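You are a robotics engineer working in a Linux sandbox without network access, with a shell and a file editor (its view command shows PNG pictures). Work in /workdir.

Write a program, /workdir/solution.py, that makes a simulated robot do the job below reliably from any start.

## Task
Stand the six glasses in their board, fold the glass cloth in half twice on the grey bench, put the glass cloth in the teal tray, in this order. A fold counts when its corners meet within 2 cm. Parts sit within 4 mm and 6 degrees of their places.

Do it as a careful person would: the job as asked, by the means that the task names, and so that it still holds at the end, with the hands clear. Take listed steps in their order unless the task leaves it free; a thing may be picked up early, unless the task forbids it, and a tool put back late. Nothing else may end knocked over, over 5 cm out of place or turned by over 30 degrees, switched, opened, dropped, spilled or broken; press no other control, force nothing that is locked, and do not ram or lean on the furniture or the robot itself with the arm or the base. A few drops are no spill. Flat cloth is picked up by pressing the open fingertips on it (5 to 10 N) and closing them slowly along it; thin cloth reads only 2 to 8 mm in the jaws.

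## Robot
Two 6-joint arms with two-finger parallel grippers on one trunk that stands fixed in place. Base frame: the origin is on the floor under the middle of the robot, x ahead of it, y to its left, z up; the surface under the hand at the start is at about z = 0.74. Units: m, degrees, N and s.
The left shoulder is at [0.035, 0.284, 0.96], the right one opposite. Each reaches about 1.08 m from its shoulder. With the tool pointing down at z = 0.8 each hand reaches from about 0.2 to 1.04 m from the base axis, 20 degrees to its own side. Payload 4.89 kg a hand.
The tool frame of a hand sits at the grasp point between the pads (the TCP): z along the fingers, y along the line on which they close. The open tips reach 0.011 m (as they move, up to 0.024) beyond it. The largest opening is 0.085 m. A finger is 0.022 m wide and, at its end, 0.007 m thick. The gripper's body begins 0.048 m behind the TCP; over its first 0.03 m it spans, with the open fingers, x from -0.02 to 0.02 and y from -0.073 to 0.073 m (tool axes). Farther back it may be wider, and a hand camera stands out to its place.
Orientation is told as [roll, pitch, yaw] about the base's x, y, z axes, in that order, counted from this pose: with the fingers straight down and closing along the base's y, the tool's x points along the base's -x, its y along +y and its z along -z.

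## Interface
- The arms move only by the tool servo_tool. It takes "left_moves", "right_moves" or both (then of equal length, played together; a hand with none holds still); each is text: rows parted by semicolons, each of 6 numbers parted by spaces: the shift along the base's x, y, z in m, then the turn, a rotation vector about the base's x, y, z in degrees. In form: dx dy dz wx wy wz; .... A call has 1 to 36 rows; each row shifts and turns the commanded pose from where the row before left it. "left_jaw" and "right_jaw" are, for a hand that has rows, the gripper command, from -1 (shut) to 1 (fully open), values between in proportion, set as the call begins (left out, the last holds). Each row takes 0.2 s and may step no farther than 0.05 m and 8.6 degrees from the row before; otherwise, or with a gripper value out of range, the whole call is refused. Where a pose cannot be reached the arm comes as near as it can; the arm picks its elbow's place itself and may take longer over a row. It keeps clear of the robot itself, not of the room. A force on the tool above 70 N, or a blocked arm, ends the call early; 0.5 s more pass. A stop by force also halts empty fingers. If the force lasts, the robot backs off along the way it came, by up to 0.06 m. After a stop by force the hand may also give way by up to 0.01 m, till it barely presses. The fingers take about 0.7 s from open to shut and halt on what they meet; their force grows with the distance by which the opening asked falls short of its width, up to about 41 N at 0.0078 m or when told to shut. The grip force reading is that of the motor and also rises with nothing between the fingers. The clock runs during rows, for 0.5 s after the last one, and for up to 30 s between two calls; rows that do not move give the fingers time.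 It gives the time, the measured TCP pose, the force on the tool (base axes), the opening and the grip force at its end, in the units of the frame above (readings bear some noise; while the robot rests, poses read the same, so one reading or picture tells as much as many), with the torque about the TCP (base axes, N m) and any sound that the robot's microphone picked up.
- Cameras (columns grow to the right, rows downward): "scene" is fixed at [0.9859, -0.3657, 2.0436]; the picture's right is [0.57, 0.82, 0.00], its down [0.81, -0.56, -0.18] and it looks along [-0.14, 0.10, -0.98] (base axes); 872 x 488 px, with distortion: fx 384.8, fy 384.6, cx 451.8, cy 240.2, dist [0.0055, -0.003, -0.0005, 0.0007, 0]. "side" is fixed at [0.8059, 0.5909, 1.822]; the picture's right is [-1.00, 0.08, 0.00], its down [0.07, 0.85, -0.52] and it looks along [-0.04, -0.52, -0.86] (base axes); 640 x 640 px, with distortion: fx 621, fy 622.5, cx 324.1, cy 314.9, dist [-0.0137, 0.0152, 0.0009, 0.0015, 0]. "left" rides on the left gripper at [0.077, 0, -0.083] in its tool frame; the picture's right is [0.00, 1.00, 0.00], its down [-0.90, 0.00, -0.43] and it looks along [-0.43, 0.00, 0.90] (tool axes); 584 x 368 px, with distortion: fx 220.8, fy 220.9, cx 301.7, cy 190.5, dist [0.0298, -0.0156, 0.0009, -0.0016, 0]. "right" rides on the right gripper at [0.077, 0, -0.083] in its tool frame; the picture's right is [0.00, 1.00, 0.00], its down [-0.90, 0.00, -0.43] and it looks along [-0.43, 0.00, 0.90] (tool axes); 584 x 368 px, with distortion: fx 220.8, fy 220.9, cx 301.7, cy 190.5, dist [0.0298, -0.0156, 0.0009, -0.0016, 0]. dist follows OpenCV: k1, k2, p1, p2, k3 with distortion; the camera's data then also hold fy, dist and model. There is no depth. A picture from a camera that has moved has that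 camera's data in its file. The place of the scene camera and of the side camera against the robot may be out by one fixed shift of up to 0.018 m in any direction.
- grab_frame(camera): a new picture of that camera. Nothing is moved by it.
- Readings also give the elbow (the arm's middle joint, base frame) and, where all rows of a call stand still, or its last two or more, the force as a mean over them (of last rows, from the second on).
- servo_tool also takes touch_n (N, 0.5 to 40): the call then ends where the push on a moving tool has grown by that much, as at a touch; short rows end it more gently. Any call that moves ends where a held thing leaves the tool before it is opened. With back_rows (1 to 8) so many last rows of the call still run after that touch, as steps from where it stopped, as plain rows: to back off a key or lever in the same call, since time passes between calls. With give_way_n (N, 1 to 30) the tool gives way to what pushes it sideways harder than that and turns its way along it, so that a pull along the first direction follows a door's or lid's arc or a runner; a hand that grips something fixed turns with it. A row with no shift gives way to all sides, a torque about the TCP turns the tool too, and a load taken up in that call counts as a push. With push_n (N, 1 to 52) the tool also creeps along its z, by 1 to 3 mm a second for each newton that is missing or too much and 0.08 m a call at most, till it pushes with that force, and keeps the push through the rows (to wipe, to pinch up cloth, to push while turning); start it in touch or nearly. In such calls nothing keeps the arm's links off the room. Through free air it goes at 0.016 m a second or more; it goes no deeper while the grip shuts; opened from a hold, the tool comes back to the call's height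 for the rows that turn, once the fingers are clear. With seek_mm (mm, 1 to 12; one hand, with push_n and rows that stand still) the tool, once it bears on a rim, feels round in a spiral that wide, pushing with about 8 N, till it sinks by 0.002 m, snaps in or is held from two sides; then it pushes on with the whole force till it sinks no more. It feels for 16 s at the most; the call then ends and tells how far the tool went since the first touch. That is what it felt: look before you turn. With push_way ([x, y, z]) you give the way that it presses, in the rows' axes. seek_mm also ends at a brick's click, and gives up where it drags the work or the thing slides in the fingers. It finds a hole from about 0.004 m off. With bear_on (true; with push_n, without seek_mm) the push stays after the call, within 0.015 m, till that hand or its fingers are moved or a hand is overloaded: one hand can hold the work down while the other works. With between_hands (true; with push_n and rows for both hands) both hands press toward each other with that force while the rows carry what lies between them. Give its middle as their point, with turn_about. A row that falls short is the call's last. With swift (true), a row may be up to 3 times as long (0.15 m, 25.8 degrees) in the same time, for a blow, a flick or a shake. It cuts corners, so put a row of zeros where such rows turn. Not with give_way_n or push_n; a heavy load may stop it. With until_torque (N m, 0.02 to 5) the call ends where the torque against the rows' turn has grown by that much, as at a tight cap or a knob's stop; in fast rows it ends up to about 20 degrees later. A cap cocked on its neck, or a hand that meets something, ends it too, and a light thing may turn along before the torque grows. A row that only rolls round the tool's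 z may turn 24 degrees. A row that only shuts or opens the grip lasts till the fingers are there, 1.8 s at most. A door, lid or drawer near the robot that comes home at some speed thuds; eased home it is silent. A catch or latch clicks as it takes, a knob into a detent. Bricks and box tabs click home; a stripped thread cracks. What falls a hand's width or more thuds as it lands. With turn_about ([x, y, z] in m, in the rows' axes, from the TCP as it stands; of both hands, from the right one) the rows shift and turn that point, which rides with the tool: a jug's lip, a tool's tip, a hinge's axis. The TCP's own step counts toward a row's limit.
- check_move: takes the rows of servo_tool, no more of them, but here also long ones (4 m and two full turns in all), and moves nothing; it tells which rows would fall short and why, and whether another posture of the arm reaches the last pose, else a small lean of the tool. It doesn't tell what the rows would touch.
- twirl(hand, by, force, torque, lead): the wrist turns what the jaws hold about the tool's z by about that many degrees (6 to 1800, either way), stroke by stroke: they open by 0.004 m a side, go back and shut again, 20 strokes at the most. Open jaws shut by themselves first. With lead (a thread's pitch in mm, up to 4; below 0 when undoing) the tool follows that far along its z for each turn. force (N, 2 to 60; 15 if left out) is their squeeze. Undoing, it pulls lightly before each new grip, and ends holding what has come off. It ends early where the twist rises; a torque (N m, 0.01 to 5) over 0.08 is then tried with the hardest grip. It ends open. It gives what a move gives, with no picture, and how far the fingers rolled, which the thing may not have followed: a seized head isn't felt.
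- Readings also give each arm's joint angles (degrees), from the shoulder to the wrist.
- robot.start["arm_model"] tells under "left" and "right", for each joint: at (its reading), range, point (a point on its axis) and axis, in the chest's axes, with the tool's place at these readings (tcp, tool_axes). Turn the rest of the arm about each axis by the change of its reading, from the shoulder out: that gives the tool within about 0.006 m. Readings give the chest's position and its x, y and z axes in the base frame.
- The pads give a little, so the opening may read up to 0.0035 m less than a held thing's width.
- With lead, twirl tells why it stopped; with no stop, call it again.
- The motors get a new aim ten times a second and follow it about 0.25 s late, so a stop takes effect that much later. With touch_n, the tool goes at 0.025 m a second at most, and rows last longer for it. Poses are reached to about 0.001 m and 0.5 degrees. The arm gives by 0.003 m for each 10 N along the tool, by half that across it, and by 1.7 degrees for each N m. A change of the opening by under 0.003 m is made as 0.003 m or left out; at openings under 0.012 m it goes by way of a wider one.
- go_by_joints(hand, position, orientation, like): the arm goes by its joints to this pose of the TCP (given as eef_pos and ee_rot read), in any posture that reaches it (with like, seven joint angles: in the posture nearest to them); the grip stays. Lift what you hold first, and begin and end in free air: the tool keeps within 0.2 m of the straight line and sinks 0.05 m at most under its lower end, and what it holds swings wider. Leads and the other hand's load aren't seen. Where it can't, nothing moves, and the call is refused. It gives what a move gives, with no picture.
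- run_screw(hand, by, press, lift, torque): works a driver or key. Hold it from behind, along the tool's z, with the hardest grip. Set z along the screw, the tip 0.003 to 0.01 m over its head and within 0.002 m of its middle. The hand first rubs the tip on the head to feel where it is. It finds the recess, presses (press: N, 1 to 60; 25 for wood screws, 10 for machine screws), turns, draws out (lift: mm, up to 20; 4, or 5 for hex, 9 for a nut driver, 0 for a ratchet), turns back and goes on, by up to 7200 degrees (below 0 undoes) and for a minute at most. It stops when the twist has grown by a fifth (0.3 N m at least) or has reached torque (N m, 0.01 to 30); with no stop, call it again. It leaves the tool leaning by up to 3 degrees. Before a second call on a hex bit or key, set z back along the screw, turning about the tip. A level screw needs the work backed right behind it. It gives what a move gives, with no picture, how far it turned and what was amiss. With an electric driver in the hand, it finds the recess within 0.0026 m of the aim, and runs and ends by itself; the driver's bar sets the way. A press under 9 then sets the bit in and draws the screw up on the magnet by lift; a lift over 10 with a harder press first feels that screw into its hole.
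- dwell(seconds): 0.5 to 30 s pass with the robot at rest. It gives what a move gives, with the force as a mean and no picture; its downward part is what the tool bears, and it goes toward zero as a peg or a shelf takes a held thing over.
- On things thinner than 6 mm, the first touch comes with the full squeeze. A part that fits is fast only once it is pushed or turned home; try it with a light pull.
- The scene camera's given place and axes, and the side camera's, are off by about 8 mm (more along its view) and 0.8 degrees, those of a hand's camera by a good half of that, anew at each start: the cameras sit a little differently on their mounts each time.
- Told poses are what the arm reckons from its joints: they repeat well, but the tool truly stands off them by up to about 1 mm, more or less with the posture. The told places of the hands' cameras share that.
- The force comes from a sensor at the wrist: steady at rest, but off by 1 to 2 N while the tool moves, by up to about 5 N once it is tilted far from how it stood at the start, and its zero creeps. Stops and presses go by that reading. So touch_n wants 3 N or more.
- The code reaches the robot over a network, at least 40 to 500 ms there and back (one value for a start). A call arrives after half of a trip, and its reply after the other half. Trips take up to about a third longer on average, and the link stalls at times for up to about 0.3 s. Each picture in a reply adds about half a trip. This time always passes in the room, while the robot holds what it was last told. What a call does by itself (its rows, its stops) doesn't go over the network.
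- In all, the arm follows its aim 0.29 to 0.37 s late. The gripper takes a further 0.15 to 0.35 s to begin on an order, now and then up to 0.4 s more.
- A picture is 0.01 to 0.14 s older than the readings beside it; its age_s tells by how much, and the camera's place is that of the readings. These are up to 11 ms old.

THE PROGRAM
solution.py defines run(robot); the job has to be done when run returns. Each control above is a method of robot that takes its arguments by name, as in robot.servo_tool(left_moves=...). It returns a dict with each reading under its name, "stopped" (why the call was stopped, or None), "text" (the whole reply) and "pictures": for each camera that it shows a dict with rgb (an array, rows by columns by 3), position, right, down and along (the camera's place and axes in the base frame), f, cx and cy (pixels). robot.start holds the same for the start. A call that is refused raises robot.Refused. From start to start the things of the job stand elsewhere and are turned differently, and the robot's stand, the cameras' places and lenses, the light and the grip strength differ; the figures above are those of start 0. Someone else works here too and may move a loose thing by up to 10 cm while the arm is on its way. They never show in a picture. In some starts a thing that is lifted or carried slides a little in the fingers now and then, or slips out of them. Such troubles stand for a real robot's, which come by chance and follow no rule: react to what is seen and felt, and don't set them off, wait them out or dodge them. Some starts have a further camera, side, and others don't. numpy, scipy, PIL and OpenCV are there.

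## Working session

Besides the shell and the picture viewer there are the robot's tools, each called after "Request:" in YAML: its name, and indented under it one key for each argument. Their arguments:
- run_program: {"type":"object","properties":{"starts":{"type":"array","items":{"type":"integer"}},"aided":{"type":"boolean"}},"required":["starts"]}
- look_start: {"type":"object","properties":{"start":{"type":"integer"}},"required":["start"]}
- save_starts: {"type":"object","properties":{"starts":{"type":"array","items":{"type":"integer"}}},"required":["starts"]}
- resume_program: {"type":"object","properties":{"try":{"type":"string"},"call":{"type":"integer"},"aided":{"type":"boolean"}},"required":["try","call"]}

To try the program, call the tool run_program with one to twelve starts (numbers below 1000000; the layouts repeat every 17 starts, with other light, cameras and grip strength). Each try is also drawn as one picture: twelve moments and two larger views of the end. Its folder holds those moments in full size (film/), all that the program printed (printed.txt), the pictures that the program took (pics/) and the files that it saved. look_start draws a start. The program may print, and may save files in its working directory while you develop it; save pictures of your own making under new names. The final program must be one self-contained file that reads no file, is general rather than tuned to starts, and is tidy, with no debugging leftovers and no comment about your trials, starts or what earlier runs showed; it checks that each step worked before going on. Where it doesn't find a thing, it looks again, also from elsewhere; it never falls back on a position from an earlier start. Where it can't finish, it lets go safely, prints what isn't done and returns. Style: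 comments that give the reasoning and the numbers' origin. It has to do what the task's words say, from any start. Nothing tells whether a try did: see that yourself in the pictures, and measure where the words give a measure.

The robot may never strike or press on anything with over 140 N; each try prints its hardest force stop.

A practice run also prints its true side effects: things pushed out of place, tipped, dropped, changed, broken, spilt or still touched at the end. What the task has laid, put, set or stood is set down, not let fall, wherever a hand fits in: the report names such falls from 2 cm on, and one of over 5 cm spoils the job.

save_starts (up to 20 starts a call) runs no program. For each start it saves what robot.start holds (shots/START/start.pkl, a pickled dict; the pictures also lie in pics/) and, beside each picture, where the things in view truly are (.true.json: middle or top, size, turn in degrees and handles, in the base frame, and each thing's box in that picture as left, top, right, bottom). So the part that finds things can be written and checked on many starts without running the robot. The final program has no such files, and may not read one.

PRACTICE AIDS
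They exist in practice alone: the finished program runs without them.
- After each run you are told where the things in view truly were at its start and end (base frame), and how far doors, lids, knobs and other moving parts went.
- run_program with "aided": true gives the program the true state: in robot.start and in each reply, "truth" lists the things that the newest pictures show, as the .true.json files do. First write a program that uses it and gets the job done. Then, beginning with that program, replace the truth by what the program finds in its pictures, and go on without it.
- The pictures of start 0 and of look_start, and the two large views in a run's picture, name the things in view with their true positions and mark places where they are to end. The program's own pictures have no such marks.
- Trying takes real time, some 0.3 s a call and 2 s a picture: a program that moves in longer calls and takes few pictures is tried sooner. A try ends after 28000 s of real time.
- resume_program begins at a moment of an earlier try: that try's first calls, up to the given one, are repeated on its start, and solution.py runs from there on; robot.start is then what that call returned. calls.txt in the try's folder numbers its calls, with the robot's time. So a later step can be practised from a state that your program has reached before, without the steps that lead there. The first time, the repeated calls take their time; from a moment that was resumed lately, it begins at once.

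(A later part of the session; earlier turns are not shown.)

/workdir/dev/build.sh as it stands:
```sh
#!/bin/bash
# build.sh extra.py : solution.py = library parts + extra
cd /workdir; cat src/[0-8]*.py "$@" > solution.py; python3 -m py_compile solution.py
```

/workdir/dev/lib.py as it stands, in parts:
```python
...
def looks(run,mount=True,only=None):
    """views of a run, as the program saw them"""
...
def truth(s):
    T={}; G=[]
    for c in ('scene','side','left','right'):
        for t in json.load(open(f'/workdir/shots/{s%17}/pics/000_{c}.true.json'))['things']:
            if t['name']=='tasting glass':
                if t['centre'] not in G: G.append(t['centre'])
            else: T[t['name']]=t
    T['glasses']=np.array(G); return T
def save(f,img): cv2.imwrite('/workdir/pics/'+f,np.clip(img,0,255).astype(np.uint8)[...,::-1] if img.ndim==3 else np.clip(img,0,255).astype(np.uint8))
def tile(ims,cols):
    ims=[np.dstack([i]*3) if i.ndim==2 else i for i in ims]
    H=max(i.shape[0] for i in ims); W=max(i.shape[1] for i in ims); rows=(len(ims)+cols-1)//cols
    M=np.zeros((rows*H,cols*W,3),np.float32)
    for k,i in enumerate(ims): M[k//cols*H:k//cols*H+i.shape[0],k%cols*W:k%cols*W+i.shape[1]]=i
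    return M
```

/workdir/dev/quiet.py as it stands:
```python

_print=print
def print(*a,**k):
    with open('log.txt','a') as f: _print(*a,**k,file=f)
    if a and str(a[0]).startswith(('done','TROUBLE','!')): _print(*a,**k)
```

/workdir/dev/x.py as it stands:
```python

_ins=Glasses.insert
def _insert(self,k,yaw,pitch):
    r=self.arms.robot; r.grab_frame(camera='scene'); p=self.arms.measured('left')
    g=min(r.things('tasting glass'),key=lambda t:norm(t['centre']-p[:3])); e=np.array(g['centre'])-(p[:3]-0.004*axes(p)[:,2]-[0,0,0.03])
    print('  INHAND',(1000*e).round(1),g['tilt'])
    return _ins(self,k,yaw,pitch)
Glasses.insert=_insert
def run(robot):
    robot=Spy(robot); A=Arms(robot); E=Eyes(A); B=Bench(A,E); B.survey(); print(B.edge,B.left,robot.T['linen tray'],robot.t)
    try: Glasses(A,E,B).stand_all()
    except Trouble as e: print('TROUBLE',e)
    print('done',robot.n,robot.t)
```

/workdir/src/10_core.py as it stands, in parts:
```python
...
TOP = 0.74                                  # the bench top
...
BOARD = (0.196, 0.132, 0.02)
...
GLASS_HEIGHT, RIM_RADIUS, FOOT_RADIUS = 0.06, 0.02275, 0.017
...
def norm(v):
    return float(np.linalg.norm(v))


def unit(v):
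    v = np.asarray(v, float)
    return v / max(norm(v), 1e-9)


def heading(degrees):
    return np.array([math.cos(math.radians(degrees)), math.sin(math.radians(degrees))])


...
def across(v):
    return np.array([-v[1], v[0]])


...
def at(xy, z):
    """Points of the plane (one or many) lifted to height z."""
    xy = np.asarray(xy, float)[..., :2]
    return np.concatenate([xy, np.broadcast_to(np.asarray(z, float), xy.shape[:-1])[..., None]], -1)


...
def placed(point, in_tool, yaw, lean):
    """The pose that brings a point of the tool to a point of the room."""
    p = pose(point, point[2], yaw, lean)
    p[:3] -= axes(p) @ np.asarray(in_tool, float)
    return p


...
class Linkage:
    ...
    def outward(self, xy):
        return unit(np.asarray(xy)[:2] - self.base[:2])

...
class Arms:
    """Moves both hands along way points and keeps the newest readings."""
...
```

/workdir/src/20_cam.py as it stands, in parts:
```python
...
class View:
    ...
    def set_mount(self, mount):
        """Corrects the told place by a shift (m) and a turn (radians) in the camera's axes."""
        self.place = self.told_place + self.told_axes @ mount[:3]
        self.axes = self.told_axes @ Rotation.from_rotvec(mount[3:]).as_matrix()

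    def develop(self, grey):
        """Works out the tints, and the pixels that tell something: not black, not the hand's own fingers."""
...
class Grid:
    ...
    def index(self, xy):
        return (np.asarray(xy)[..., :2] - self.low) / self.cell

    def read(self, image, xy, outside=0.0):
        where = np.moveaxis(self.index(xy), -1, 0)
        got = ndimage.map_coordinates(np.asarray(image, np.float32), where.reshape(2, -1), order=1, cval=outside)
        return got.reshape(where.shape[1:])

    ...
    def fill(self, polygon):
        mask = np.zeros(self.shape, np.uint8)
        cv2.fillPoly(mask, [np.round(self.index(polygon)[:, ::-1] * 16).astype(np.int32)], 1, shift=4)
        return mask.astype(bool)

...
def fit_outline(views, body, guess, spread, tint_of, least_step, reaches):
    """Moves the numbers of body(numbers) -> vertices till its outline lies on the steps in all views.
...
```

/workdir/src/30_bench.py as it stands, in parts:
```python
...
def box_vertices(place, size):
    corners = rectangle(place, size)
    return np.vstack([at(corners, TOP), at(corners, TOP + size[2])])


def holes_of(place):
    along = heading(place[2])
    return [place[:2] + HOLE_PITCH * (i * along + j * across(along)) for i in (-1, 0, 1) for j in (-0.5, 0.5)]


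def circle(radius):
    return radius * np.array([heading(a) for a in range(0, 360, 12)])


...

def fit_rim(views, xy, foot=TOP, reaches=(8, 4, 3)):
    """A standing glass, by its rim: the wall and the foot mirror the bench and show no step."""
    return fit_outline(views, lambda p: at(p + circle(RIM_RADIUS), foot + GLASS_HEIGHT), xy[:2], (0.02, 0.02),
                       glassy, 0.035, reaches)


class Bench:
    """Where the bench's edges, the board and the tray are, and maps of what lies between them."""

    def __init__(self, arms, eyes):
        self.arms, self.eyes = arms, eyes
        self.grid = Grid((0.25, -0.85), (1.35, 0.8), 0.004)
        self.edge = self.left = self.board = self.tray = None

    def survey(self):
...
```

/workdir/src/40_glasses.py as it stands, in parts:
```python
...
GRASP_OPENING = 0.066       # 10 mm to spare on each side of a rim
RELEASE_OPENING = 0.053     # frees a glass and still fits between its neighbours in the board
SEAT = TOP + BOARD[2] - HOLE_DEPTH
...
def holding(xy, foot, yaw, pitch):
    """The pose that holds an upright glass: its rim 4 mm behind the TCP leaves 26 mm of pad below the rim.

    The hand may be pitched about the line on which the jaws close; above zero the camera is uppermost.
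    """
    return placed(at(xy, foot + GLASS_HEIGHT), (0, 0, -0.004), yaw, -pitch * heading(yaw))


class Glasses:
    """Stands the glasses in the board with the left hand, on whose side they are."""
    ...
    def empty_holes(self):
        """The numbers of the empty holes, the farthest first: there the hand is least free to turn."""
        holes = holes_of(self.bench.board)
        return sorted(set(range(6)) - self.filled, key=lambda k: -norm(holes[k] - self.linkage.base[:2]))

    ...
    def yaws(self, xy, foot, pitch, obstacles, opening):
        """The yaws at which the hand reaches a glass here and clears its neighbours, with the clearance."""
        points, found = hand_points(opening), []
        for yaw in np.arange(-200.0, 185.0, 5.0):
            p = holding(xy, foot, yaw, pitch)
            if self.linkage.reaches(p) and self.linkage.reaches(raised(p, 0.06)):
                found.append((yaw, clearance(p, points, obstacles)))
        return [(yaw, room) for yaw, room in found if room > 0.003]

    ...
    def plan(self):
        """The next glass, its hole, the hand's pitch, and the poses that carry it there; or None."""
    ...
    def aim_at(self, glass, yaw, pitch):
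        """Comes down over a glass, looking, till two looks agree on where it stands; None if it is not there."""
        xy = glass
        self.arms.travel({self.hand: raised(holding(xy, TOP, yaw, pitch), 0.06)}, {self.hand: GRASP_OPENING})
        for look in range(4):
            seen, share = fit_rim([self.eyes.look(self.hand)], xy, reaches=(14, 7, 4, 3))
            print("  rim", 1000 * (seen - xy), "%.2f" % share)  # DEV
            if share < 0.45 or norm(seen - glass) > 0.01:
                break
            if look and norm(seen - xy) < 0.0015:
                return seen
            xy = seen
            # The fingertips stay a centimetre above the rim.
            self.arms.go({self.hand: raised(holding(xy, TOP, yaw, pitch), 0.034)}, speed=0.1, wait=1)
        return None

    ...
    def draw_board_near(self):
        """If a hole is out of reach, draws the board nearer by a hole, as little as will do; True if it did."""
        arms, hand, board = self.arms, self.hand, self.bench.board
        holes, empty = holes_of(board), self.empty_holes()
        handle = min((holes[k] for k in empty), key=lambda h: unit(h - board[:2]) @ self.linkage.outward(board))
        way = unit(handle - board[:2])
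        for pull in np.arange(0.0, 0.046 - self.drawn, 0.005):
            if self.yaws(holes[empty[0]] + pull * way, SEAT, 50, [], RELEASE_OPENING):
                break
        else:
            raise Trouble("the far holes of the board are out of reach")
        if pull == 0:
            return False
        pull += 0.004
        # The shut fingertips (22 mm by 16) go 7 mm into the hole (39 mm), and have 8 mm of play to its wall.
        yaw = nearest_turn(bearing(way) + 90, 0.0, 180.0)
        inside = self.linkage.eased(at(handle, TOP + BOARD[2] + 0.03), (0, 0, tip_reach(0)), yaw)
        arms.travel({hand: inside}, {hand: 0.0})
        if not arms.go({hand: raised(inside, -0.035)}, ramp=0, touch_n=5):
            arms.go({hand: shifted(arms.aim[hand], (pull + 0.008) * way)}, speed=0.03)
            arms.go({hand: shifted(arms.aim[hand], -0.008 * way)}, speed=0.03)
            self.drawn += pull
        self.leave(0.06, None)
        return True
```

```bash
cd /workdir; python3 - <<'E'
def sub(f,a,b,c=1):
    s=open(f).read(); assert s.count(a)>=1,(f,a); open(f,'w').write(s.replace(a,b))
f='src/40_glasses.py'
sub(f,'''        """The numbers of the empty holes, the farthest first: there the hand is least free to turn."""
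        holes = holes_of(self.bench.board)
        return sorted(set(range(6)) - self.filled, key=lambda k: -norm(holes[k] - self.linkage.base[:2]))''',
'''        """The numbers of the empty holes, the far and the middle ones first: there the hand is least free."""
        holes = holes_of(self.bench.board)
        return sorted(set(range(6)) - self.filled,
                      key=lambda k: 0.6 * norm(holes[k] - self.bench.board[:2]) - norm(holes[k] - self.linkage.base[:2]))''')
sub(f,"RELEASE_OPENING = 0.053 ","RELEASE_OPENING = 0.052 ")
sub(f,"return [(yaw, room) for yaw, room in found if room > 0.003]","return [(yaw, room) for yaw, room in found if room > 0.002]")
sub(f,"            if self.yaws(holes[empty[0]] + pull * way, SEAT, 50, [], RELEASE_OPENING):","            if self.yaws(farthest + pull * way, SEAT, 50, [], RELEASE_OPENING):")
sub(f,'''        holes, empty = holes_of(board), self.empty_holes()
        handle = min((holes[k] for k in empty), key=lambda h: unit(h - board[:2]) @ self.linkage.outward(board))''','''        holes = [holes_of(board)[k] for k in self.empty_holes()]
        farthest = max(holes, key=lambda h: norm(h - self.linkage.base[:2]))
        handle = min(holes, key=lambda h: unit(h - board[:2]) @ self.linkage.outward(board))''')
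E
cat > /tmp/b.py <<'E'
exec(open('/workdir/dev/lib.py').read())
import time
def cal(W,guess):
    def body(n):
        for v in W: v.set_mount(n[3:])
        return box_vertices(n[:3],BOARD)
    return fit_outline(W,body,np.r_[guess,np.zeros(6)],[0.02,0.02,8.0]+[0.004]*3+[0.008]*3,wooden,0.2,(16,8,4,3))
R={}
for s in (1,13,5,16,1001):
    V=looks(f'038_start{s}',False); b=truth(s)['tasting board']; n,_=cal([V[k] for k in (0,2,7,8,9,10)],np.r_[b['centre'][:2],b['yaw']])
    for v in V[16:22]:
        v.set_mount(n[3:]); v.develop(np.array(v.j['grey'],np.float32))
        G=[np.array(t['centre'][:2]) for t in v.j['truth'] if t['name']=='tasting glass']; g=min(G,key=lambda g:norm(g-v.tool[:2])); h=heading(v.tool[5])
        if norm(g-v.tool[:2])>0.002: continue
        for name,low,ls in (('rim',0,0.035),('rim.06',0,0.06),('c15',0.015,0.035),('c30',0.03,0.035),('c15.06',0.015,0.06),('c60',0.06,0.035)):
            body=lambda p:np.vstack([at(p+circle(RIM_RADIUS),0.8),at(p+circle(RIM_RADIUS-low*0.096-1e-5),0.8-low)])
            q,sh=fit_outline([v],body,g+[0.004,0.003],(0.02,0.02),glassy,ls,(14,7,4,3)); R.setdefault(name,[]).append([1000*(q-g)@h,1000*(q-g)@across(h),sh])
for k,r in R.items(): r=np.array(r); print(k,r.mean(0).round(2),r.std(0).round(2),np.abs(r).max(0).round(2),np.sort(r[:,2])[:4].round(2))
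for s in (8,15,9):
    st=pickle.load(open(f'shots/{s}/start.pkl','rb')); T=truth(s)
    class R: start=st
    A=Arms(R()); B=Bench(A,None); b=T['tasting board']; B.board=np.r_[b['centre'][:2],b['yaw']]; B.edge=T['grey bench']['top'][0]-.34; B.left=T['grey bench']['top'][1]+.59
    if s==8: B.board[0]-=0.034
    G=Glasses(A,None,B); G.loose=list(T['glasses'][:,:2]); G.heap=B.grid.fill(np.array(T['glass cloth']['corners'])[:,:2]); out=[]; t=time.time()
    for i in range(6):
        p=G.plan()
        if p is None: out.append(None); break
        g,k,pitch,way=p; G.loose=[o for o in G.loose if o is not g]; G.filled.add(k); A.aim['left']=way[-1]; out.append((k,pitch,int(way[0,5]),int(way[-1,5]),round(np.linalg.norm(np.diff(way[:,:2],axis=0),axis=1).sum(),2).item()))
    print(s,out,'%.1fs'%(time.time()-t))
E
python3 /tmp/b.py
```

```text
rim [-0.35 -0.14  0.78] [0.53 0.42 0.09] [1.38 1.03 0.89] [0.51 0.57 0.62 0.64]
rim.06 [-0.13 -0.39  0.34] [1.05 1.14 0.18] [3.   4.   0.59] [0.   0.   0.08 0.1 ]
c15 [ 0.   -0.17  0.71] [0.51 0.38 0.09] [1.01 0.84 0.88] [0.48 0.5  0.6  0.6 ]
c30 [ 0.04 -0.18  0.64] [0.55 0.4  0.07] [0.96 0.83 0.75] [0.47 0.47 0.47 0.58]
c15.06 [ 0.01 -0.51  0.34] [1.28 1.35 0.17] [4.28 4.46 0.62] [0.   0.   0.1  0.11]
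c60 [ 0.   -0.17  0.59] [0.54 0.4  0.08] [0.99 0.89 0.72] [0.4  0.41 0.44 0.49]
8 [(2, 46, 150, 150, 0.29), (4, 46, 170, 170, 0.21), (3, 24, 165, 165, 0.25), (1, 24, 140, 140, 0.31), (5, 24, 170, 170, 0.33), None] 3.3s
15 [(5, 46, 160, 165, 0.31), (4, 46, 160, 170, 0.34), (3, 24, 170, 170, 0.32), (2, 24, 140, 140, 0.35), (1, -8, 30, 30, 0.3), (0, -8, 35, 35, 0.34)] 0.7s
9 [(4, 24, 145, 145, 0.34), (5, 24, 155, 165, 0.41), (2, -8, 15, 15, 0.35), (3, -8, 35, 35, 0.36), (0, 0, 35, 35, 0.32), (1, 0, 35, 35, 0.34)] 1.0s
```

```bash
cd /workdir; cat > dev/ed.py <<'E'
def sub(f,a,b):
    f='/workdir/'+f; s=open(f).read(); assert s.count(a)==1,(f,s.count(a),a); open(f,'w').write(s.replace(a,b))
def between(f,a,b,new):
    f='/workdir/'+f; s=open(f).read(); i=s.index(a); j=s.index(b,i) if b else len(s); open(f,'w').write(s[:i]+new+s[j:])
E
python3 - <<'E'
exec(open('dev/ed.py').read())
f='src/40_glasses.py'
sub(f,'''    The hand may be pitched about the line on which the jaws close; above zero the camera is uppermost.
    """
    return placed(at(xy, foot + GLASS_HEIGHT), (0, 0, -0.004), yaw, -pitch * heading(yaw))''','''    The hand may be pitched about the line on which the jaws close; above zero the camera is uppermost.
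    It then holds the rim nearer the tips, which keeps the fingers' links above the neighbouring glasses.
    """
    rim = (0.0, 0.0, -0.004 + 0.012 * abs(math.sin(math.radians(pitch))))
    return placed(at(xy, foot + GLASS_HEIGHT), rim, yaw, -pitch * heading(yaw))''')
sub(f,"share < 0.45 or norm(seen","share < 0.35 or norm(seen")
sub(f,"key=lambda k: 0.6 * norm","key=lambda k: 0.3 * norm")
between('src/30_bench.py','def fit_rim','class Bench','''def fit_rim(views, xy, foot=TOP, reaches=(8, 4, 3)):
    """A standing glass, by its top quarter: lower down the wall mirrors the bench and shows no step."""
    collar = np.vstack([at(circle(RIM_RADIUS), GLASS_HEIGHT),
                        at(circle(0.75 * RIM_RADIUS + 0.25 * FOOT_RADIUS), 0.75 * GLASS_HEIGHT)])
    return fit_outline(views, lambda p: at(p, foot) + collar, xy[:2], (0.02, 0.02), glassy, 0.03, reaches)


''')
E
sed -i '/^R={}/,/^for k,r in R/d' /tmp/b.py; python3 /tmp/b.py; bash dev/build.sh dev/quiet.py dev/aid.py dev/x.py
```

```text
8 [(2, 40, 160, 160, 0.29), (0, 46, -170, -180, 0.36), (4, 40, 160, 160, 0.38), (3, 24, 150, 150, 0.35), (1, 24, 135, 135, 0.35), (5, 24, 135, 135, 0.33)] 1.6s
15 [(5, 46, 155, 155, 0.31), (4, 40, 165, 165, 0.34), (3, 24, 165, 165, 0.32), (2, 24, 165, 165, 0.35), (1, -8, 30, 30, 0.3), (0, -8, 35, 35, 0.34)] 0.7s
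9 [(4, 24, 145, 145, 0.34), (5, 24, 140, 140, 0.41), (2, -8, 15, 15, 0.35), (3, -8, 35, 35, 0.36), (0, 0, 35, 35, 0.32), (1, 0, 35, 35, 0.34)] 0.9s
```

Request:
run_program:
  starts: [1,8,15,12,4,10]
  aided: true

```text
start 1: the program ran to its end; ended at 246 s after 150 calls; force stops 0; side effects: none; picture: runs/039_start1/film.png
truly, at the start (base frame, m): tasting board middle [0.835, 0.023, 0.75], turned -95.0 degrees; tasting glass middle [0.5, 0.268, 0.77], turned -143.0 degrees; tasting glass middle [0.587, 0.037, 0.77], turned 98.0 degrees; tasting glass middle [0.764, 0.248, 0.77], turned 125.0 degrees; tasting glass middle [0.544, 0.368, 0.77], turned 25.0 degrees; tasting glass middle [0.661, 0.151, 0.77], turned 177.0 degrees; tasting glass middle [0.784, 0.344, 0.77], turned 136.0 degrees; glass cloth middle [0.636, -0.231, 0.761], its own corners [[0.627, -0.133, 0.755], [0.708, -0.168, 0.742], [0.681, -0.213, 0.808], [0.557, -0.34, 0.741]], 24% lying open; grey bench top [0.78, -0.15, 0.74], turned -90.0 degrees; linen tray top [0.743, -0.47, 0.744], turned -89.0 degrees; teal tray middle [0.743, -0.47, 0.752], turned -89.0 degrees
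truly, at the end (base frame, m): tasting board middle [0.835, 0.023, 0.75], turned -95.0 degrees; tasting glass middle [0.5, 0.268, 0.77], turned -143.0 degrees; tasting glass middle [0.587, 0.037, 0.77], turned 98.0 degrees; tasting glass middle [0.764, 0.248, 0.77], turned 125.0 degrees; tasting glass middle [0.544, 0.368, 0.77], turned 25.0 degrees; tasting glass middle [0.696, 0.023, 0.76], turned -159.0 degrees; tasting glass middle [0.784, 0.344, 0.77], turned 136.0 degrees; glass cloth middle [0.636, -0.231, 0.761], its own corners [[0.627, -0.133, 0.755], [0.708, -0.168, 0.742], [0.681, -0.213, 0.808], [0.557, -0.34, 0.741]], 24% lying open; grey bench top [0.78, -0.15, 0.74], turned -90.0 degrees; linen tray top [0.743, -0.47, 0.744], turned -89.0 degrees
TROUBLE only 0 of the six glasses stand in the board
done 150 245.7

start 8: the program ran to its end; ended at 163 s after 97 calls; force stops 0; side effects: none; picture: runs/039_start8/film.png
truly, at the start (base frame, m): tasting board middle [1.088, 0.204, 0.75], turned 81.0 degrees; tasting glass middle [0.725, 0.057, 0.77], turned 22.0 degrees; tasting glass middle [0.771, 0.211, 0.77], turned -41.0 degrees; tasting glass middle [0.94, 0.311, 0.77], turned -54.0 degrees; tasting glass middle [0.709, 0.341, 0.77], turned 93.0 degrees; tasting glass middle [0.847, 0.316, 0.77], turned -154.0 degrees; tasting glass middle [0.667, 0.15, 0.77], turned 0.0 degrees; glass cloth middle [0.778, -0.061, 0.76], its own corners [[0.795, 0.048, 0.744], [0.844, -0.031, 0.741], [0.831, -0.075, 0.784], [0.607, -0.096, 0.741]], 26% lying open; grey bench top [0.93, -0.05, 0.74], turned -90.0 degrees; linen tray top [0.819, -0.345, 0.744], turned -91.0 degrees; teal tray middle [0.819, -0.345, 0.752], turned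 -91.0 degrees
truly, at the end (base frame, m): tasting board middle [1.062, 0.208, 0.75], turned 80.0 degrees; tasting glass middle [1.03, 0.213, 0.776], turned 21.0 degrees; tasting glass middle [0.771, 0.213, 0.77], turned -33.0 degrees; tasting glass middle [1.104, 0.265, 0.776], turned -54.0 degrees; tasting glass middle [1.02, 0.151, 0.776], turned 93.0 degrees; tasting glass middle [0.847, 0.316, 0.77], turned -154.0 degrees; tasting glass middle [1.093, 0.202, 0.776], turned -1.0 degrees; glass cloth middle [0.778, -0.061, 0.76], its own corners [[0.795, 0.048, 0.744], [0.844, -0.031, 0.741], [0.831, -0.075, 0.784], [0.607, -0.096, 0.741]], 26% lying open; grey bench top [0.93, -0.05, 0.74], turned -90.0 degrees; linen tray top [0.819, -0.345, 0.744], turned -91.0 degrees
TROUBLE no free way leads from a glass to an empty hole
done 97 162.5

start 15: the program ran to its end; ended at 96 s after 45 calls; force stops 0; side effects: none; picture: runs/039_start15/film.png
truly, at the start (base frame, m): tasting board middle [1.043, 0.325, 0.75], turned -11.0 degrees; tasting glass middle [0.814, 0.331, 0.77], turned -97.0 degrees; tasting glass middle [0.658, 0.196, 0.77], turned 71.0 degrees; tasting glass middle [0.811, 0.542, 0.77], turned -35.0 degrees; tasting glass middle [0.723, 0.519, 0.77], turned 46.0 degrees; tasting glass middle [0.86, 0.452, 0.77], turned -24.0 degrees; tasting glass middle [0.705, 0.29, 0.77], turned -51.0 degrees; glass cloth middle [0.78, -0.032, 0.76], its own corners [[0.812, 0.062, 0.747], [0.846, -0.014, 0.741], [0.829, -0.044, 0.756], [0.61, -0.091, 0.741]], 27% lying open; grey bench top [0.93, 0.05, 0.74], turned -90.0 degrees; linen tray top [0.838, -0.274, 0.744], turned -97.0 degrees
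truly, at the end (base frame, m): tasting board middle [1.043, 0.325, 0.75], turned -11.0 degrees; tasting glass middle [0.814, 0.331, 0.77], turned -97.0 degrees; tasting glass middle [0.658, 0.196, 0.77], turned 71.0 degrees; tasting glass middle [0.811, 0.542, 0.77], turned -35.0 degrees; tasting glass middle [0.723, 0.519, 0.77], turned 46.0 degrees; tasting glass middle [0.86, 0.452, 0.77], turned -24.0 degrees; tasting glass middle [1.112, 0.343, 0.776], turned -51.0 degrees; glass cloth middle [0.78, -0.032, 0.76], its own corners [[0.812, 0.062, 0.747], [0.846, -0.014, 0.741], [0.829, -0.044, 0.756], [0.61, -0.091, 0.741]], 27% lying open; grey bench top [0.93, 0.05, 0.74], turned -90.0 degrees; linen tray top [0.838, -0.274, 0.744], turned -97.0 degrees
TROUBLE no free way leads from a glass to an empty hole
done 45 96.0

start 12: the program ran to its end; ended at 400 s after 229 calls; force stops 0; side effects: none; picture: runs/039_start12/film.png
truly, at the start (base frame, m): tasting board middle [0.809, 0.263, 0.75], turned -27.0 degrees; tasting glass middle [0.522, 0.305, 0.77], turned 127.0 degrees; tasting glass middle [0.651, 0.163, 0.77], turned -5.0 degrees; tasting glass middle [0.59, -0.035, 0.77], turned -42.0 degrees; tasting glass middle [0.559, 0.206, 0.77], turned 0.0 degrees; tasting glass middle [0.699, -0.005, 0.77], turned 46.0 degrees; tasting glass middle [0.606, 0.283, 0.77], turned -37.0 degrees; glass cloth middle [0.647, -0.143, 0.761], its own corners [[0.637, -0.041, 0.75], [0.723, -0.073, 0.742], [0.672, -0.156, 0.782], [0.527, -0.256, 0.744]], 27% lying open; grey bench top [0.78, -0.15, 0.74], turned -90.0 degrees; linen tray top [0.743, -0.516, 0.744], turned -69.0 degrees; teal tray middle [0.743, -0.516, 0.752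], turned -69.0 degrees
truly, at the end (base frame, m): tasting board middle [0.706, 0.302, 0.75], turned -12.0 degrees; tasting glass middle [0.522, 0.305, 0.77], turned 127.0 degrees; tasting glass middle [0.776, 0.319, 0.776], turned 10.0 degrees; tasting glass middle [0.594, -0.036, 0.77], turned -34.0 degrees; tasting glass middle [0.701, 0.272, 0.776], turned 15.0 degrees; tasting glass middle [0.763, 0.259, 0.776], turned 60.0 degrees; tasting glass middle [0.714, 0.333, 0.776], turned -23.0 degrees; glass cloth middle [0.647, -0.143, 0.761], its own corners [[0.637, -0.041, 0.75], [0.723, -0.073, 0.742], [0.672, -0.156, 0.782], [0.527, -0.256, 0.744]], 27% lying open; grey bench top [0.78, -0.15, 0.74], turned -90.0 degrees; linen tray top [0.743, -0.516, 0.744], turned -69.0 degrees
TROUBLE only 4 of the six glasses stand in the board
done 229 399.5

start 4: the program ran to its end; ended at 177 s after 118 calls; force stops 0; side effects: none; picture: runs/039_start4/film.png
truly, at the start (base frame, m): tasting board middle [0.838, 0.305, 0.75], turned -98.0 degrees; tasting glass middle [0.586, 0.304, 0.77], turned 46.0 degrees; tasting glass middle [0.591, 0.197, 0.77], turned -105.0 degrees; tasting glass middle [0.646, 0.047, 0.77], turned -151.0 degrees; tasting glass middle [0.681, 0.407, 0.77], turned 93.0 degrees; tasting glass middle [0.683, 0.308, 0.77], turned -146.0 degrees; tasting glass middle [0.69, 0.129, 0.77], turned 54.0 degrees; glass cloth middle [0.743, -0.121, 0.761], its own corners [[0.756, -0.017, 0.757], [0.821, -0.086, 0.742], [0.796, -0.139, 0.777], [0.582, -0.183, 0.742]], 27% lying open; grey bench top [0.88, -0.05, 0.74], turned -90.0 degrees; linen tray top [0.81, -0.441, 0.744], turned -73.0 degrees
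truly, at the end (base frame, m): tasting board middle [0.852, 0.354, 0.75], turned -93.0 degrees; tasting glass middle [0.586, 0.304, 0.77], turned 46.0 degrees; tasting glass middle [0.821, 0.355, 0.776], turned -105.0 degrees; tasting glass middle [0.817, 0.293, 0.776], turned -151.0 degrees; tasting glass middle [0.881, 0.289, 0.776], turned 93.0 degrees; tasting glass middle [0.885, 0.351, 0.776], turned -132.0 degrees; tasting glass middle [0.888, 0.416, 0.776], turned 47.0 degrees; glass cloth middle [0.743, -0.121, 0.761], its own corners [[0.756, -0.017, 0.757], [0.821, -0.086, 0.742], [0.796, -0.139, 0.777], [0.582, -0.183, 0.742]], 27% lying open; grey bench top [0.88, -0.05, 0.74], turned -90.0 degrees; linen tray top [0.81, -0.441, 0.744], turned -73.0 degrees
TROUBLE no free way leads from a glass to an empty hole
done 118 177.2

start 10: the program ran to its end; ended at 243 s after 156 calls; force stops 0; side effects: none; picture: runs/039_start10/film.png
truly, at the start (base frame, m): tasting board middle [0.842, 0.12, 0.75], turned -93.0 degrees; tasting glass middle [0.48, 0.275, 0.77], turned -144.0 degrees; tasting glass middle [0.577, -0.047, 0.77], turned -52.0 degrees; tasting glass middle [0.57, 0.277, 0.77], turned 70.0 degrees; tasting glass middle [0.693, 0.267, 0.77], turned -98.0 degrees; tasting glass middle [0.517, 0.067, 0.77], turned -159.0 degrees; tasting glass middle [0.667, 0.094, 0.77], turned -168.0 degrees; glass cloth middle [0.625, -0.151, 0.76], its own corners [[0.619, -0.05, 0.751], [0.695, -0.106, 0.742], [0.664, -0.148, 0.794], [0.468, -0.236, 0.741]], 26% lying open; grey bench top [0.78, -0.15, 0.74], turned -90.0 degrees; linen tray top [0.643, -0.548, 0.744], turned -81.0 degrees; teal tray middle [0.643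, -0.548, 0.752], turned -81.0 degrees
truly, at the end (base frame, m): tasting board middle [0.842, 0.12, 0.75], turned -93.0 degrees; tasting glass middle [0.813, 0.185, 0.776], turned -141.0 degrees; tasting glass middle [0.808, 0.058, 0.776], turned -52.0 degrees; tasting glass middle [0.876, 0.182, 0.776], turned 70.0 degrees; tasting glass middle [0.874, 0.118, 0.776], turned -101.0 degrees; tasting glass middle [0.811, 0.121, 0.776], turned -159.0 degrees; tasting glass middle [0.871, 0.055, 0.776], turned -168.0 degrees; glass cloth middle [0.625, -0.151, 0.76], its own corners [[0.619, -0.05, 0.752], [0.695, -0.106, 0.742], [0.664, -0.148, 0.794], [0.468, -0.236, 0.741]], 26% lying open; grey bench top [0.78, -0.15, 0.74], turned -90.0 degrees; linen tray top [0.643, -0.548, 0.744], turned -81.0 degrees; teal tray middle [0.643, -0.548, 0.752], turned -81.0 degrees
done 156 242.7
```

```bash
cd /workdir; for s in 10 12; do echo == $s; grep -v rectangle runs/039_start$s/log.txt | cut -c1-330 | head -70; done
```

```text
== 10
calibrated right [ 0.642  -0.5471  9.3677 -0.0068  0.0054 -0.0108 -0.0012  0.0105  0.0063] 0.8635724331926864
calibrated left [  0.8413   0.1199 -92.6729   0.0001  -0.0022  -0.0028  -0.0003   0.004    0.0045] 0.9580712788259959
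0.43526171060579333 0.44819513891712126 {'name': 'linen tray', 'top': [0.643, -0.548, 0.744], 'size': [0.224, 0.294], 'yaw': -81.0} 39.6
  hole 0 0.07 5.1  hole 1 0.22 4.0  hole 2 0.11 0.2  hole 3 0.13 6.6  hole 4 0.14 3.5  hole 5 0.13 1.2  spot [ 0.574 -0.03 ] 0.33  spot [0.67 0.09] 0.88  spot [0.518 0.062] 0.85  spot [0.702 0.266] 0.85  spot [0.582 0.274] 1.00  spot [0.474 0.27 ] 1.00
plan [0.667 0.094] 0 0 45.0 45.0
  rim [-0.9161  0.6408] 0.69
  rim [-0.331  -0.2317] 0.62
  INHAND [ 0.5 -0.2  0.5] 0
  board [-0.0985  0.8711] 0.80
  seat -0.7 True
plan [0.6917 0.2677] 2 0 45.0 45.0
  rim [0.5074 0.439 ] 0.71
  rim [ 0.1246 -0.1069] 0.60
  INHAND [-0.1 -0.6 -0.3] 0
  board [-0.0813  0.1107] 0.70
  seat -0.4 True
plan [0.57   0.2776] 4 0 45.0 45.0
  rim [0.2048 0.4074] 0.77
  rim [-0.0144  0.1128] 0.67
  INHAND [0.3 0.4 0.8] 0
  board [-0.0421  0.3074] 0.62
  seat -0.5 True
plan [ 0.574 -0.03 ] 1 0 40.0 40.0
  rim [  2.5432 -16.7928] 0.77
  hole 0 0.59 1.1  hole 1 0.19 4.5  hole 2 0.79 0.1  hole 3 0.17 6.0  hole 4 0.62 1.2  hole 5 0.11 1.1  spot [ 0.574 -0.03 ] 0.29  spot [0.518 0.062] 0.88  spot [0.474 0.27 ] 1.00
plan [ 0.574 -0.03 ] 1 0 40.0 40.0
  rim [  2.4042 -16.9779] 0.80
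  hole 0 0.62 1.0  hole 1 0.17 3.7  hole 2 0.80 0.0  hole 3 0.19 5.8  hole 4 0.60 0.8  hole 5 0.11 0.8  spot [ 0.574 -0.03 ] 0.25  spot [0.518 0.062] 0.88  spot [0.474 0.27 ] 1.00
plan [ 0.574 -0.03 ] 1 0 40.0 40.0
  rim [  2.465  -17.0237] 0.76
  hole 0 0.61 1.0  hole 1 0.15 3.7  hole 2 0.79 0.1  hole 3 0.21 5.9  hole 4 0.61 1.1  hole 5 0.13 1.0  spot [ 0.574 -0.03 ] 0.46  spot [0.518 0.062] 0.88  spot [0.474 0.27 ] 1.00
plan [ 0.5779 -0.0391] 1 0 40.0 40.0
  rim [-1.2241 -7.5423] 0.70
  rim [-0.31   -0.4859] 0.68
  INHAND [-0.1 -0.6  0.4] 0
  board [1.3333 0.6789] 0.89
  seat -0.2 True
plan [0.5176 0.0675] 3 0 40.0 40.0
  rim [-0.7978 -0.2846] 0.84
  rim [-0.0797  0.1803] 0.72
  INHAND [-0.2  0.7  0.7] 0
  board [ 1.1543 -0.0655] 0.77
  seat 0.1 True
plan [0.4806 0.2754] 5 0 40.0 40.0
  rim [-0.7396  0.1341] 0.82
  rim [ 0.056  -0.0982] 0.73
  INHAND [ 0.  -0.2  0.3] 0
  board [1.1868 0.2289] 0.74
  seat -0.2 True
  hole 0 0.82 1.2  hole 1 0.62 0.8  hole 2 0.98 1.5  hole 3 0.82 0.1  hole 4 0.78 1.7  hole 5 0.61 1.0
done 156 242.7
== 12
calibrated right [ 0.7425 -0.5162 20.6271  0.0023  0.0037 -0.006  -0.0012  0.0166  0.0006] 0.8717948717948718
calibrated left [  0.8078   0.2623 -26.5767   0.0011  -0.0044  -0.0057  -0.0091  -0.0103  -0.0047] 0.9580078125
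0.4350691391584978 0.4485641612565686 {'name': 'linen tray', 'top': [0.743, -0.516, 0.744], 'size': [0.224, 0.294], 'yaw': -69.0} 41.7
  hole 0 0.20 3.7  hole 1 0.18 1.5  hole 2 0.21 4.0  hole 3 0.15 3.7  hole 4 0.23 5.3  hole 5 0.20 5.1  spot [0.694 0.002] 0.67  spot [ 0.582 -0.022] 0.33  spot [0.658 0.154] 1.00  spot [0.618 0.282] 1.00  spot [0.566 0.194] 0.74
plan [0.6494 0.1646] 5 0 45.0 45.0
  rim [ 0.22 -1.85] 0.76
  rim [0.5556 0.2322] 0.63
  INHAND [0.2 0.3 0.3] 0
  board [-0.3504 -0.131 ] 0.86
  seat -0.6 True
plan [ 0.6983 -0.0016] 4 0 45.0 45.0
  rim [-0.1198 -3.5481] 0.81
  rim [0.2177 0.2333] 0.62
  INHAND [0.6 0.9 0.1] 0
  board [0.0607 1.1082] 0.88
  seat -0.2 True
plan [0.6054 0.2834] 3 0 20.0 20.0
  rim [-0.6555  0.0477] 0.76
  rim [ 0.1691 -0.1121] 0.75
  INHAND [ 2.3  0.7 -0.1] 0
  board [-0.1637  0.0007] 0.81
  seat -0.2 True
plan [0.558  0.2063] 2 0 20.0 20.0
  rim [ 0.1161 -0.3516] 0.76
  rim [ 0.0169 -0.1077] 0.70
  INHAND [1.5 0.8 0.2] 0
  board [0.1497 1.3369] 0.93
  seat -0.6 True
plan [ 0.582 -0.022] 1 0 20.0 20.0
  rim [  7.0451 -13.3436] 0.74
  hole 0 0.19 4.4  hole 1 0.18 2.2  hole 2 0.96 2.2  hole 3 0.81 0.8  hole 4 0.70 2.5  hole 5 0.46 1.8  spot [ 0.582 -0.022] 0.62
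plan [ 0.5887 -0.0327] 5 0 20.0 20.0
  rim [-0.1868 -2.4152] 0.78
  rim [ 0.0204 -0.505 ] 0.70
  INHAND [  1.3   1.  -17.1] 1
  board [-3.386   8.6268] 0.20
  hole 0 0.19 4.3  hole 1 0.18 1.4  hole 2 0.95 2.0  hole 3 0.84 1.6  hole 4 0.68 2.3  hole 5 0.48 1.1  spot [ 0.586 -0.022] 0.25
plan [ 0.586 -0.022] 5 0 25.0 25.0
  rim [  5.7141 -15.3748] 0.80
  hole 0 0.19 4.5  hole 1 0.15 1.5  hole 2 0.95 2.0  hole 3 0.85 1.6  hole 4 0.66 2.3  hole 5 0.45 1.1  spot [ 0.586 -0.022] 0.50
plan [ 0.5909 -0.0334] 5 0 15.0 25.0
  rim [ 0.807  -3.8472] 0.73
  rim [-0.1005 -0.1478] 0.71
  INHAND [0.9 0.8 0.2] 0
  board [2.9152 8.5114] 0.24
  hole 0 0.20 4.1  hole 1 0.19 2.1  hole 2 0.94 1.9  hole 3 0.86 1.6  hole 4 0.70 1.9  hole 5 0.49 3.1  spot [ 0.586 -0.022] 0.50
plan [ 0.5924 -0.0322] 5 0 120.0 120.0
  rim [-1.1681 -4.6139] 0.74
  rim [ 0.3174 -0.0394] 0.63
  INHAND [1.5 1.4 1.4] 2
  board [-0.9591  7.9811] 0.37
  hole 0 0.20 4.9  hole 1 0.19 3.2  hole 2 0.94 1.7  hole 3 0.89 1.7  hole 4 0.64 2.1  hole 5 0.53 1.6  spot [ 0.586 -0.018] 0.29
plan [ 0.586 -0.018] 1 0 35.0 35.0
  rim [  7.0121 -18.2849] 0.68
  hole 0 0.20 5.0  hole 1 0.19 1.6  hole 2 0.95 1.7  hole 3 0.89 1.4  hole 4 0.66 2.0  hole 5 0.50 1.8  spot [ 0.586 -0.018] 0.29
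plan [ 0.586 -0.018] 5 0 35.0 35.0
  rim [  6.5234 -18.5052] 0.80
  hole 0 0.22 4.8  hole 1 0.17 1.4  hole 2 0.94 1.7  hole 3 0.88 1.6  hole 4 0.60 2.0  hole 5 0.54 1.6  spot [ 0.586 -0.018] 0.33
plan [ 0.586 -0.018] 1 0 35.0 35.0
  rim [  6.9375 -18.469 ] 0.79
  hole 0 0.20 4.0  hole 1 0.20 1.5  hole 2 0.92 1.7  hole 3 0.91 1.6  hole 4 0.64 2.0  hole 5 0.53 1.7  spot [ 0.586 -0.018] 0.29
plan [ 0.586 -0.018] 1 0 35.0 35.0
  rim [  6.7058 -18.3632] 0.74
  hole 0 0.19 3.9  hole 1 0.19 1.9  hole 2 0.94 1.7  hole 3 0.88 1.6  hole 4 0.65 2.0  hole 5 0.55 1.5  spot [ 0.586 -0.018] 0.25
plan [ 0.586 -0.018] 1 0 35.0 35.0
  rim [  6.7844 -18.2565] 0.71
  hole 0 0.18 4.4  hole 1 0.20 2.1  hole 2 0.93 1.7  hole 3 0.88 1.6  hole 4 0.66 1.8  hole 5 0.53 1.6  spot [ 0.586 -0.018] 0.38
plan [ 0.586 -0.018] 1 0 35.0 35.0
  rim [  6.7727 -18.1628] 0.72
  hole 0 0.19 4.7  hole 1 0.19 1.6  hole 2 0.94 1.8  hole 3 0.89 1.6  hole 4 0.60 2.3  hole 5 0.53 1.6  spot [ 0.586 -0.018] 0.29
```

```bash
cd /workdir; for s in 1 4 15; do echo == $s; grep -v rectangle runs/039_start$s/log.txt | cut -c1-200 | awk 'NR>2' | head -$([ $s = 4 ] && echo 50 || echo 14); done
```

```text
== 1
0.4353737552603788 0.44800118720337057 {'name': 'linen tray', 'top': [0.743, -0.47, 0.744], 'size': [0.224, 0.294], 'yaw': -89.0} 38.7
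  hole 0 0.08 7.2  hole 1 0.18 4.1  hole 2 0.12 1.0  hole 3 0.18 4.5  hole 4 0.16 6.4  hole 5 0.09 1.5  spot [0.59  0.034] 0.84  spot [0.666 0.142] 0.96  spot [0.786 0.346] 0.85  spot [0.762 0.238] 0.
plan [0.6607 0.1516] 0 -8 20.0 20.0
  rim [ 0.652  -0.6726] 0.71
  rim [-0.4774  0.2727] 0.74
   [39 t=63.0] STOP stopped in row 7 (left hand): the held thing left the tool; the commanded pose is now the 
  hole 0 0.08 4.8  hole 1 0.18 4.7  hole 2 0.12 1.4  hole 3 0.15 5.4  hole 4 0.18 6.6  hole 5 0.13 1.4  spot [0.682 0.042] 0.48  spot [0.59  0.034] 0.76  spot [0.786 0.346] 0.92  spot [0.55  0.374] 0.
plan [0.69  0.002] 0 -8 -70.0 -70.0
  rim [18.6737 -7.0809] 0.13
  hole 0 0.09 5.4  hole 1 0.18 3.2  hole 2 0.13 0.9  hole 3 0.17 5.1  hole 4 0.18 7.0  hole 5 0.12 0.6  spot [0.682 0.042] 0.48  spot [0.59  0.034] 0.84  spot [0.786 0.346] 0.89  spot [0.762 0.238] 0.
plan [0.6862 0.0479] 0 -8 10.0 10.0
  rim [  7.5716 -12.9203] 0.17
  hole 0 0.08 5.8  hole 1 0.13 4.3  hole 2 0.13 1.3  hole 3 0.15 4.6  hole 4 0.15 7.0  hole 5 0.13 0.3  spot [0.682 0.042] 0.44  spot [0.59  0.034] 0.80  spot [0.786 0.346] 0.91  spot [0.762 0.238] 0.
plan [0.69  0.002] 0 -8 -70.0 -70.0
== 4
0.5308069920575971 0.5491904573748065 {'name': 'linen tray', 'top': [0.81, -0.441, 0.744], 'size': [0.224, 0.294], 'yaw': -73.0} 38.8
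  hole 0 0.20 4.9  hole 1 0.26 4.5  hole 2 0.18 2.0  hole 3 0.22 3.9  hole 4 0.20 2.7  hole 5 0.20 4.5  spot [ 1.11  -0.554] 0.00  spot [0.65  0.046] 0.80  spot [0.694 0.126] 0.92  spot [0.69 0.31] 0.
plan [0.6837 0.3078] 2 0 45.0 45.0
  rim [-0.1671  0.1153] 0.68
  rim [-0.5613 -0.2548] 0.64
  INHAND [ 0.6 -0.1  0.2] 0
  board [0.0654 0.0197] 0.79
  seat -0.0 True
plan [0.6895 0.131 ] 0 0 45.0 45.0
  rim [ 0.342  -2.3802] 0.68
  rim [-0.0262 -0.108 ] 0.70
  INHAND [ -0.8   0.3 -18.4] 2
  board [16.4535  2.9909] 0.37
  hole 0 0.20 4.6  hole 1 0.25 4.3  hole 2 0.84 0.7  hole 3 0.17 3.7  hole 4 0.20 1.9  hole 5 0.19 4.8  spot [ 1.106 -0.554] 0.00  spot [0.65  0.046] 0.76  spot [0.694 0.126] 1.00  spot [0.69 0.41] 0.
plan [0.6806 0.407 ] 0 0 45.0 45.0
  rim [ 0.8319 -0.3571] 0.66
  rim [0.1469 0.0783] 0.64
  INHAND [ 0.   0.  -0.2] 0
  board [0.1891 1.2979] 0.80
  seat 0.1 True
plan [0.6889 0.1309] 4 0 45.0 45.0
  rim [ 0.1856 -1.8023] 0.72
  rim [-0.0744 -0.3179] 0.78
  INHAND [-0.   0.5 -0.8] 0
  board [ 0.196  -0.0782] 0.58
  seat 0.0 True
plan [0.5911 0.1971] 3 0 40.0 40.0
  rim [ 0.2387 -0.5632] 0.76
  rim [-0.0795 -0.1881] 0.72
  INHAND [-0.4  0.2 -0.1] 0
  board [1.2899 0.044 ] 0.84
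  seat -0.4 True
plan [0.6457 0.0485] 1 0 40.0 40.0
  rim [ 0.4437 -1.9273] 0.74
  rim [ 0.1047 -0.1432] 0.67
  INHAND [-0.5 -0.2 -0.8] 0
  board [1.1898 0.8827] 0.90
  seat 0.6 True
TROUBLE no free way leads from a glass to an empty hole
done 118 177.2
== 15
0.5803753660919003 0.6503444704484932 {'name': 'linen tray', 'top': [0.838, -0.274, 0.744], 'size': [0.224, 0.294], 'yaw': -97.0} 50.0
  hole 0 0.13 4.4  hole 1 0.16 2.8  hole 2 0.00 0.0  hole 3 0.10 14.5  hole 4 0.13 7.9  hole 5 0.10 10.6  spot [ 1.07 -0.49] 0.00  spot [ 1.03  -0.478] 0.00  spot [ 1.102 -0.518] 0.00  spot [ 0.99  -0
plan [0.7036 0.2899] 5 46 155.0 155.0
  rim [0.7897 0.8524] 0.90
  rim [-0.0178 -0.082 ] 0.94
  INHAND [ 6.7 -2.8 -6.1] 0
  board [0.294  0.2149] 0.54
  seat -0.2 True
TROUBLE no free way leads from a glass to an empty hole
done 45 96.0
```

```bash
cd /workdir; cat > /tmp/a.py <<'E'
exec(open('/workdir/dev/lib.py').read())
ims=[]
V=looks('039_start12'); held=[v for v in V if v.opening<0.05]; print([(v.n,round(v.opening,4)) for v in held])
ab=[v for v in V if v.opening>0.08 and abs(abs(v.tool[5])-45)<1]
V10=looks('039_start10'); V1=looks('039_start1'); V8=looks('039_start8'); h8=[v for v in V8 if v.opening<0.05]
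l1=[v for v in V1 if 0.06<v.opening<0.07]
for v in (held[3],held[4],h8[0],ab[2],V10[-1],l1[2]):
    im=v.rgb[:,130:470]; y=np.dstack([(100+200*v.yellow)]*3); y[~v.clear]*=[0.5,0.5,1]; ims+=[im,y[:,130:470]]
save('m.png',cv2.resize(tile(ims,4),None,fx=1.25,fy=1.25))
E
python3 /tmp/a.py
```

```text
[(41, 0.0445), (54, 0.0445), (67, 0.0452), (80, 0.0447), (103, 0.0455), (134, 0.0445), (155, 0.0445)]
```

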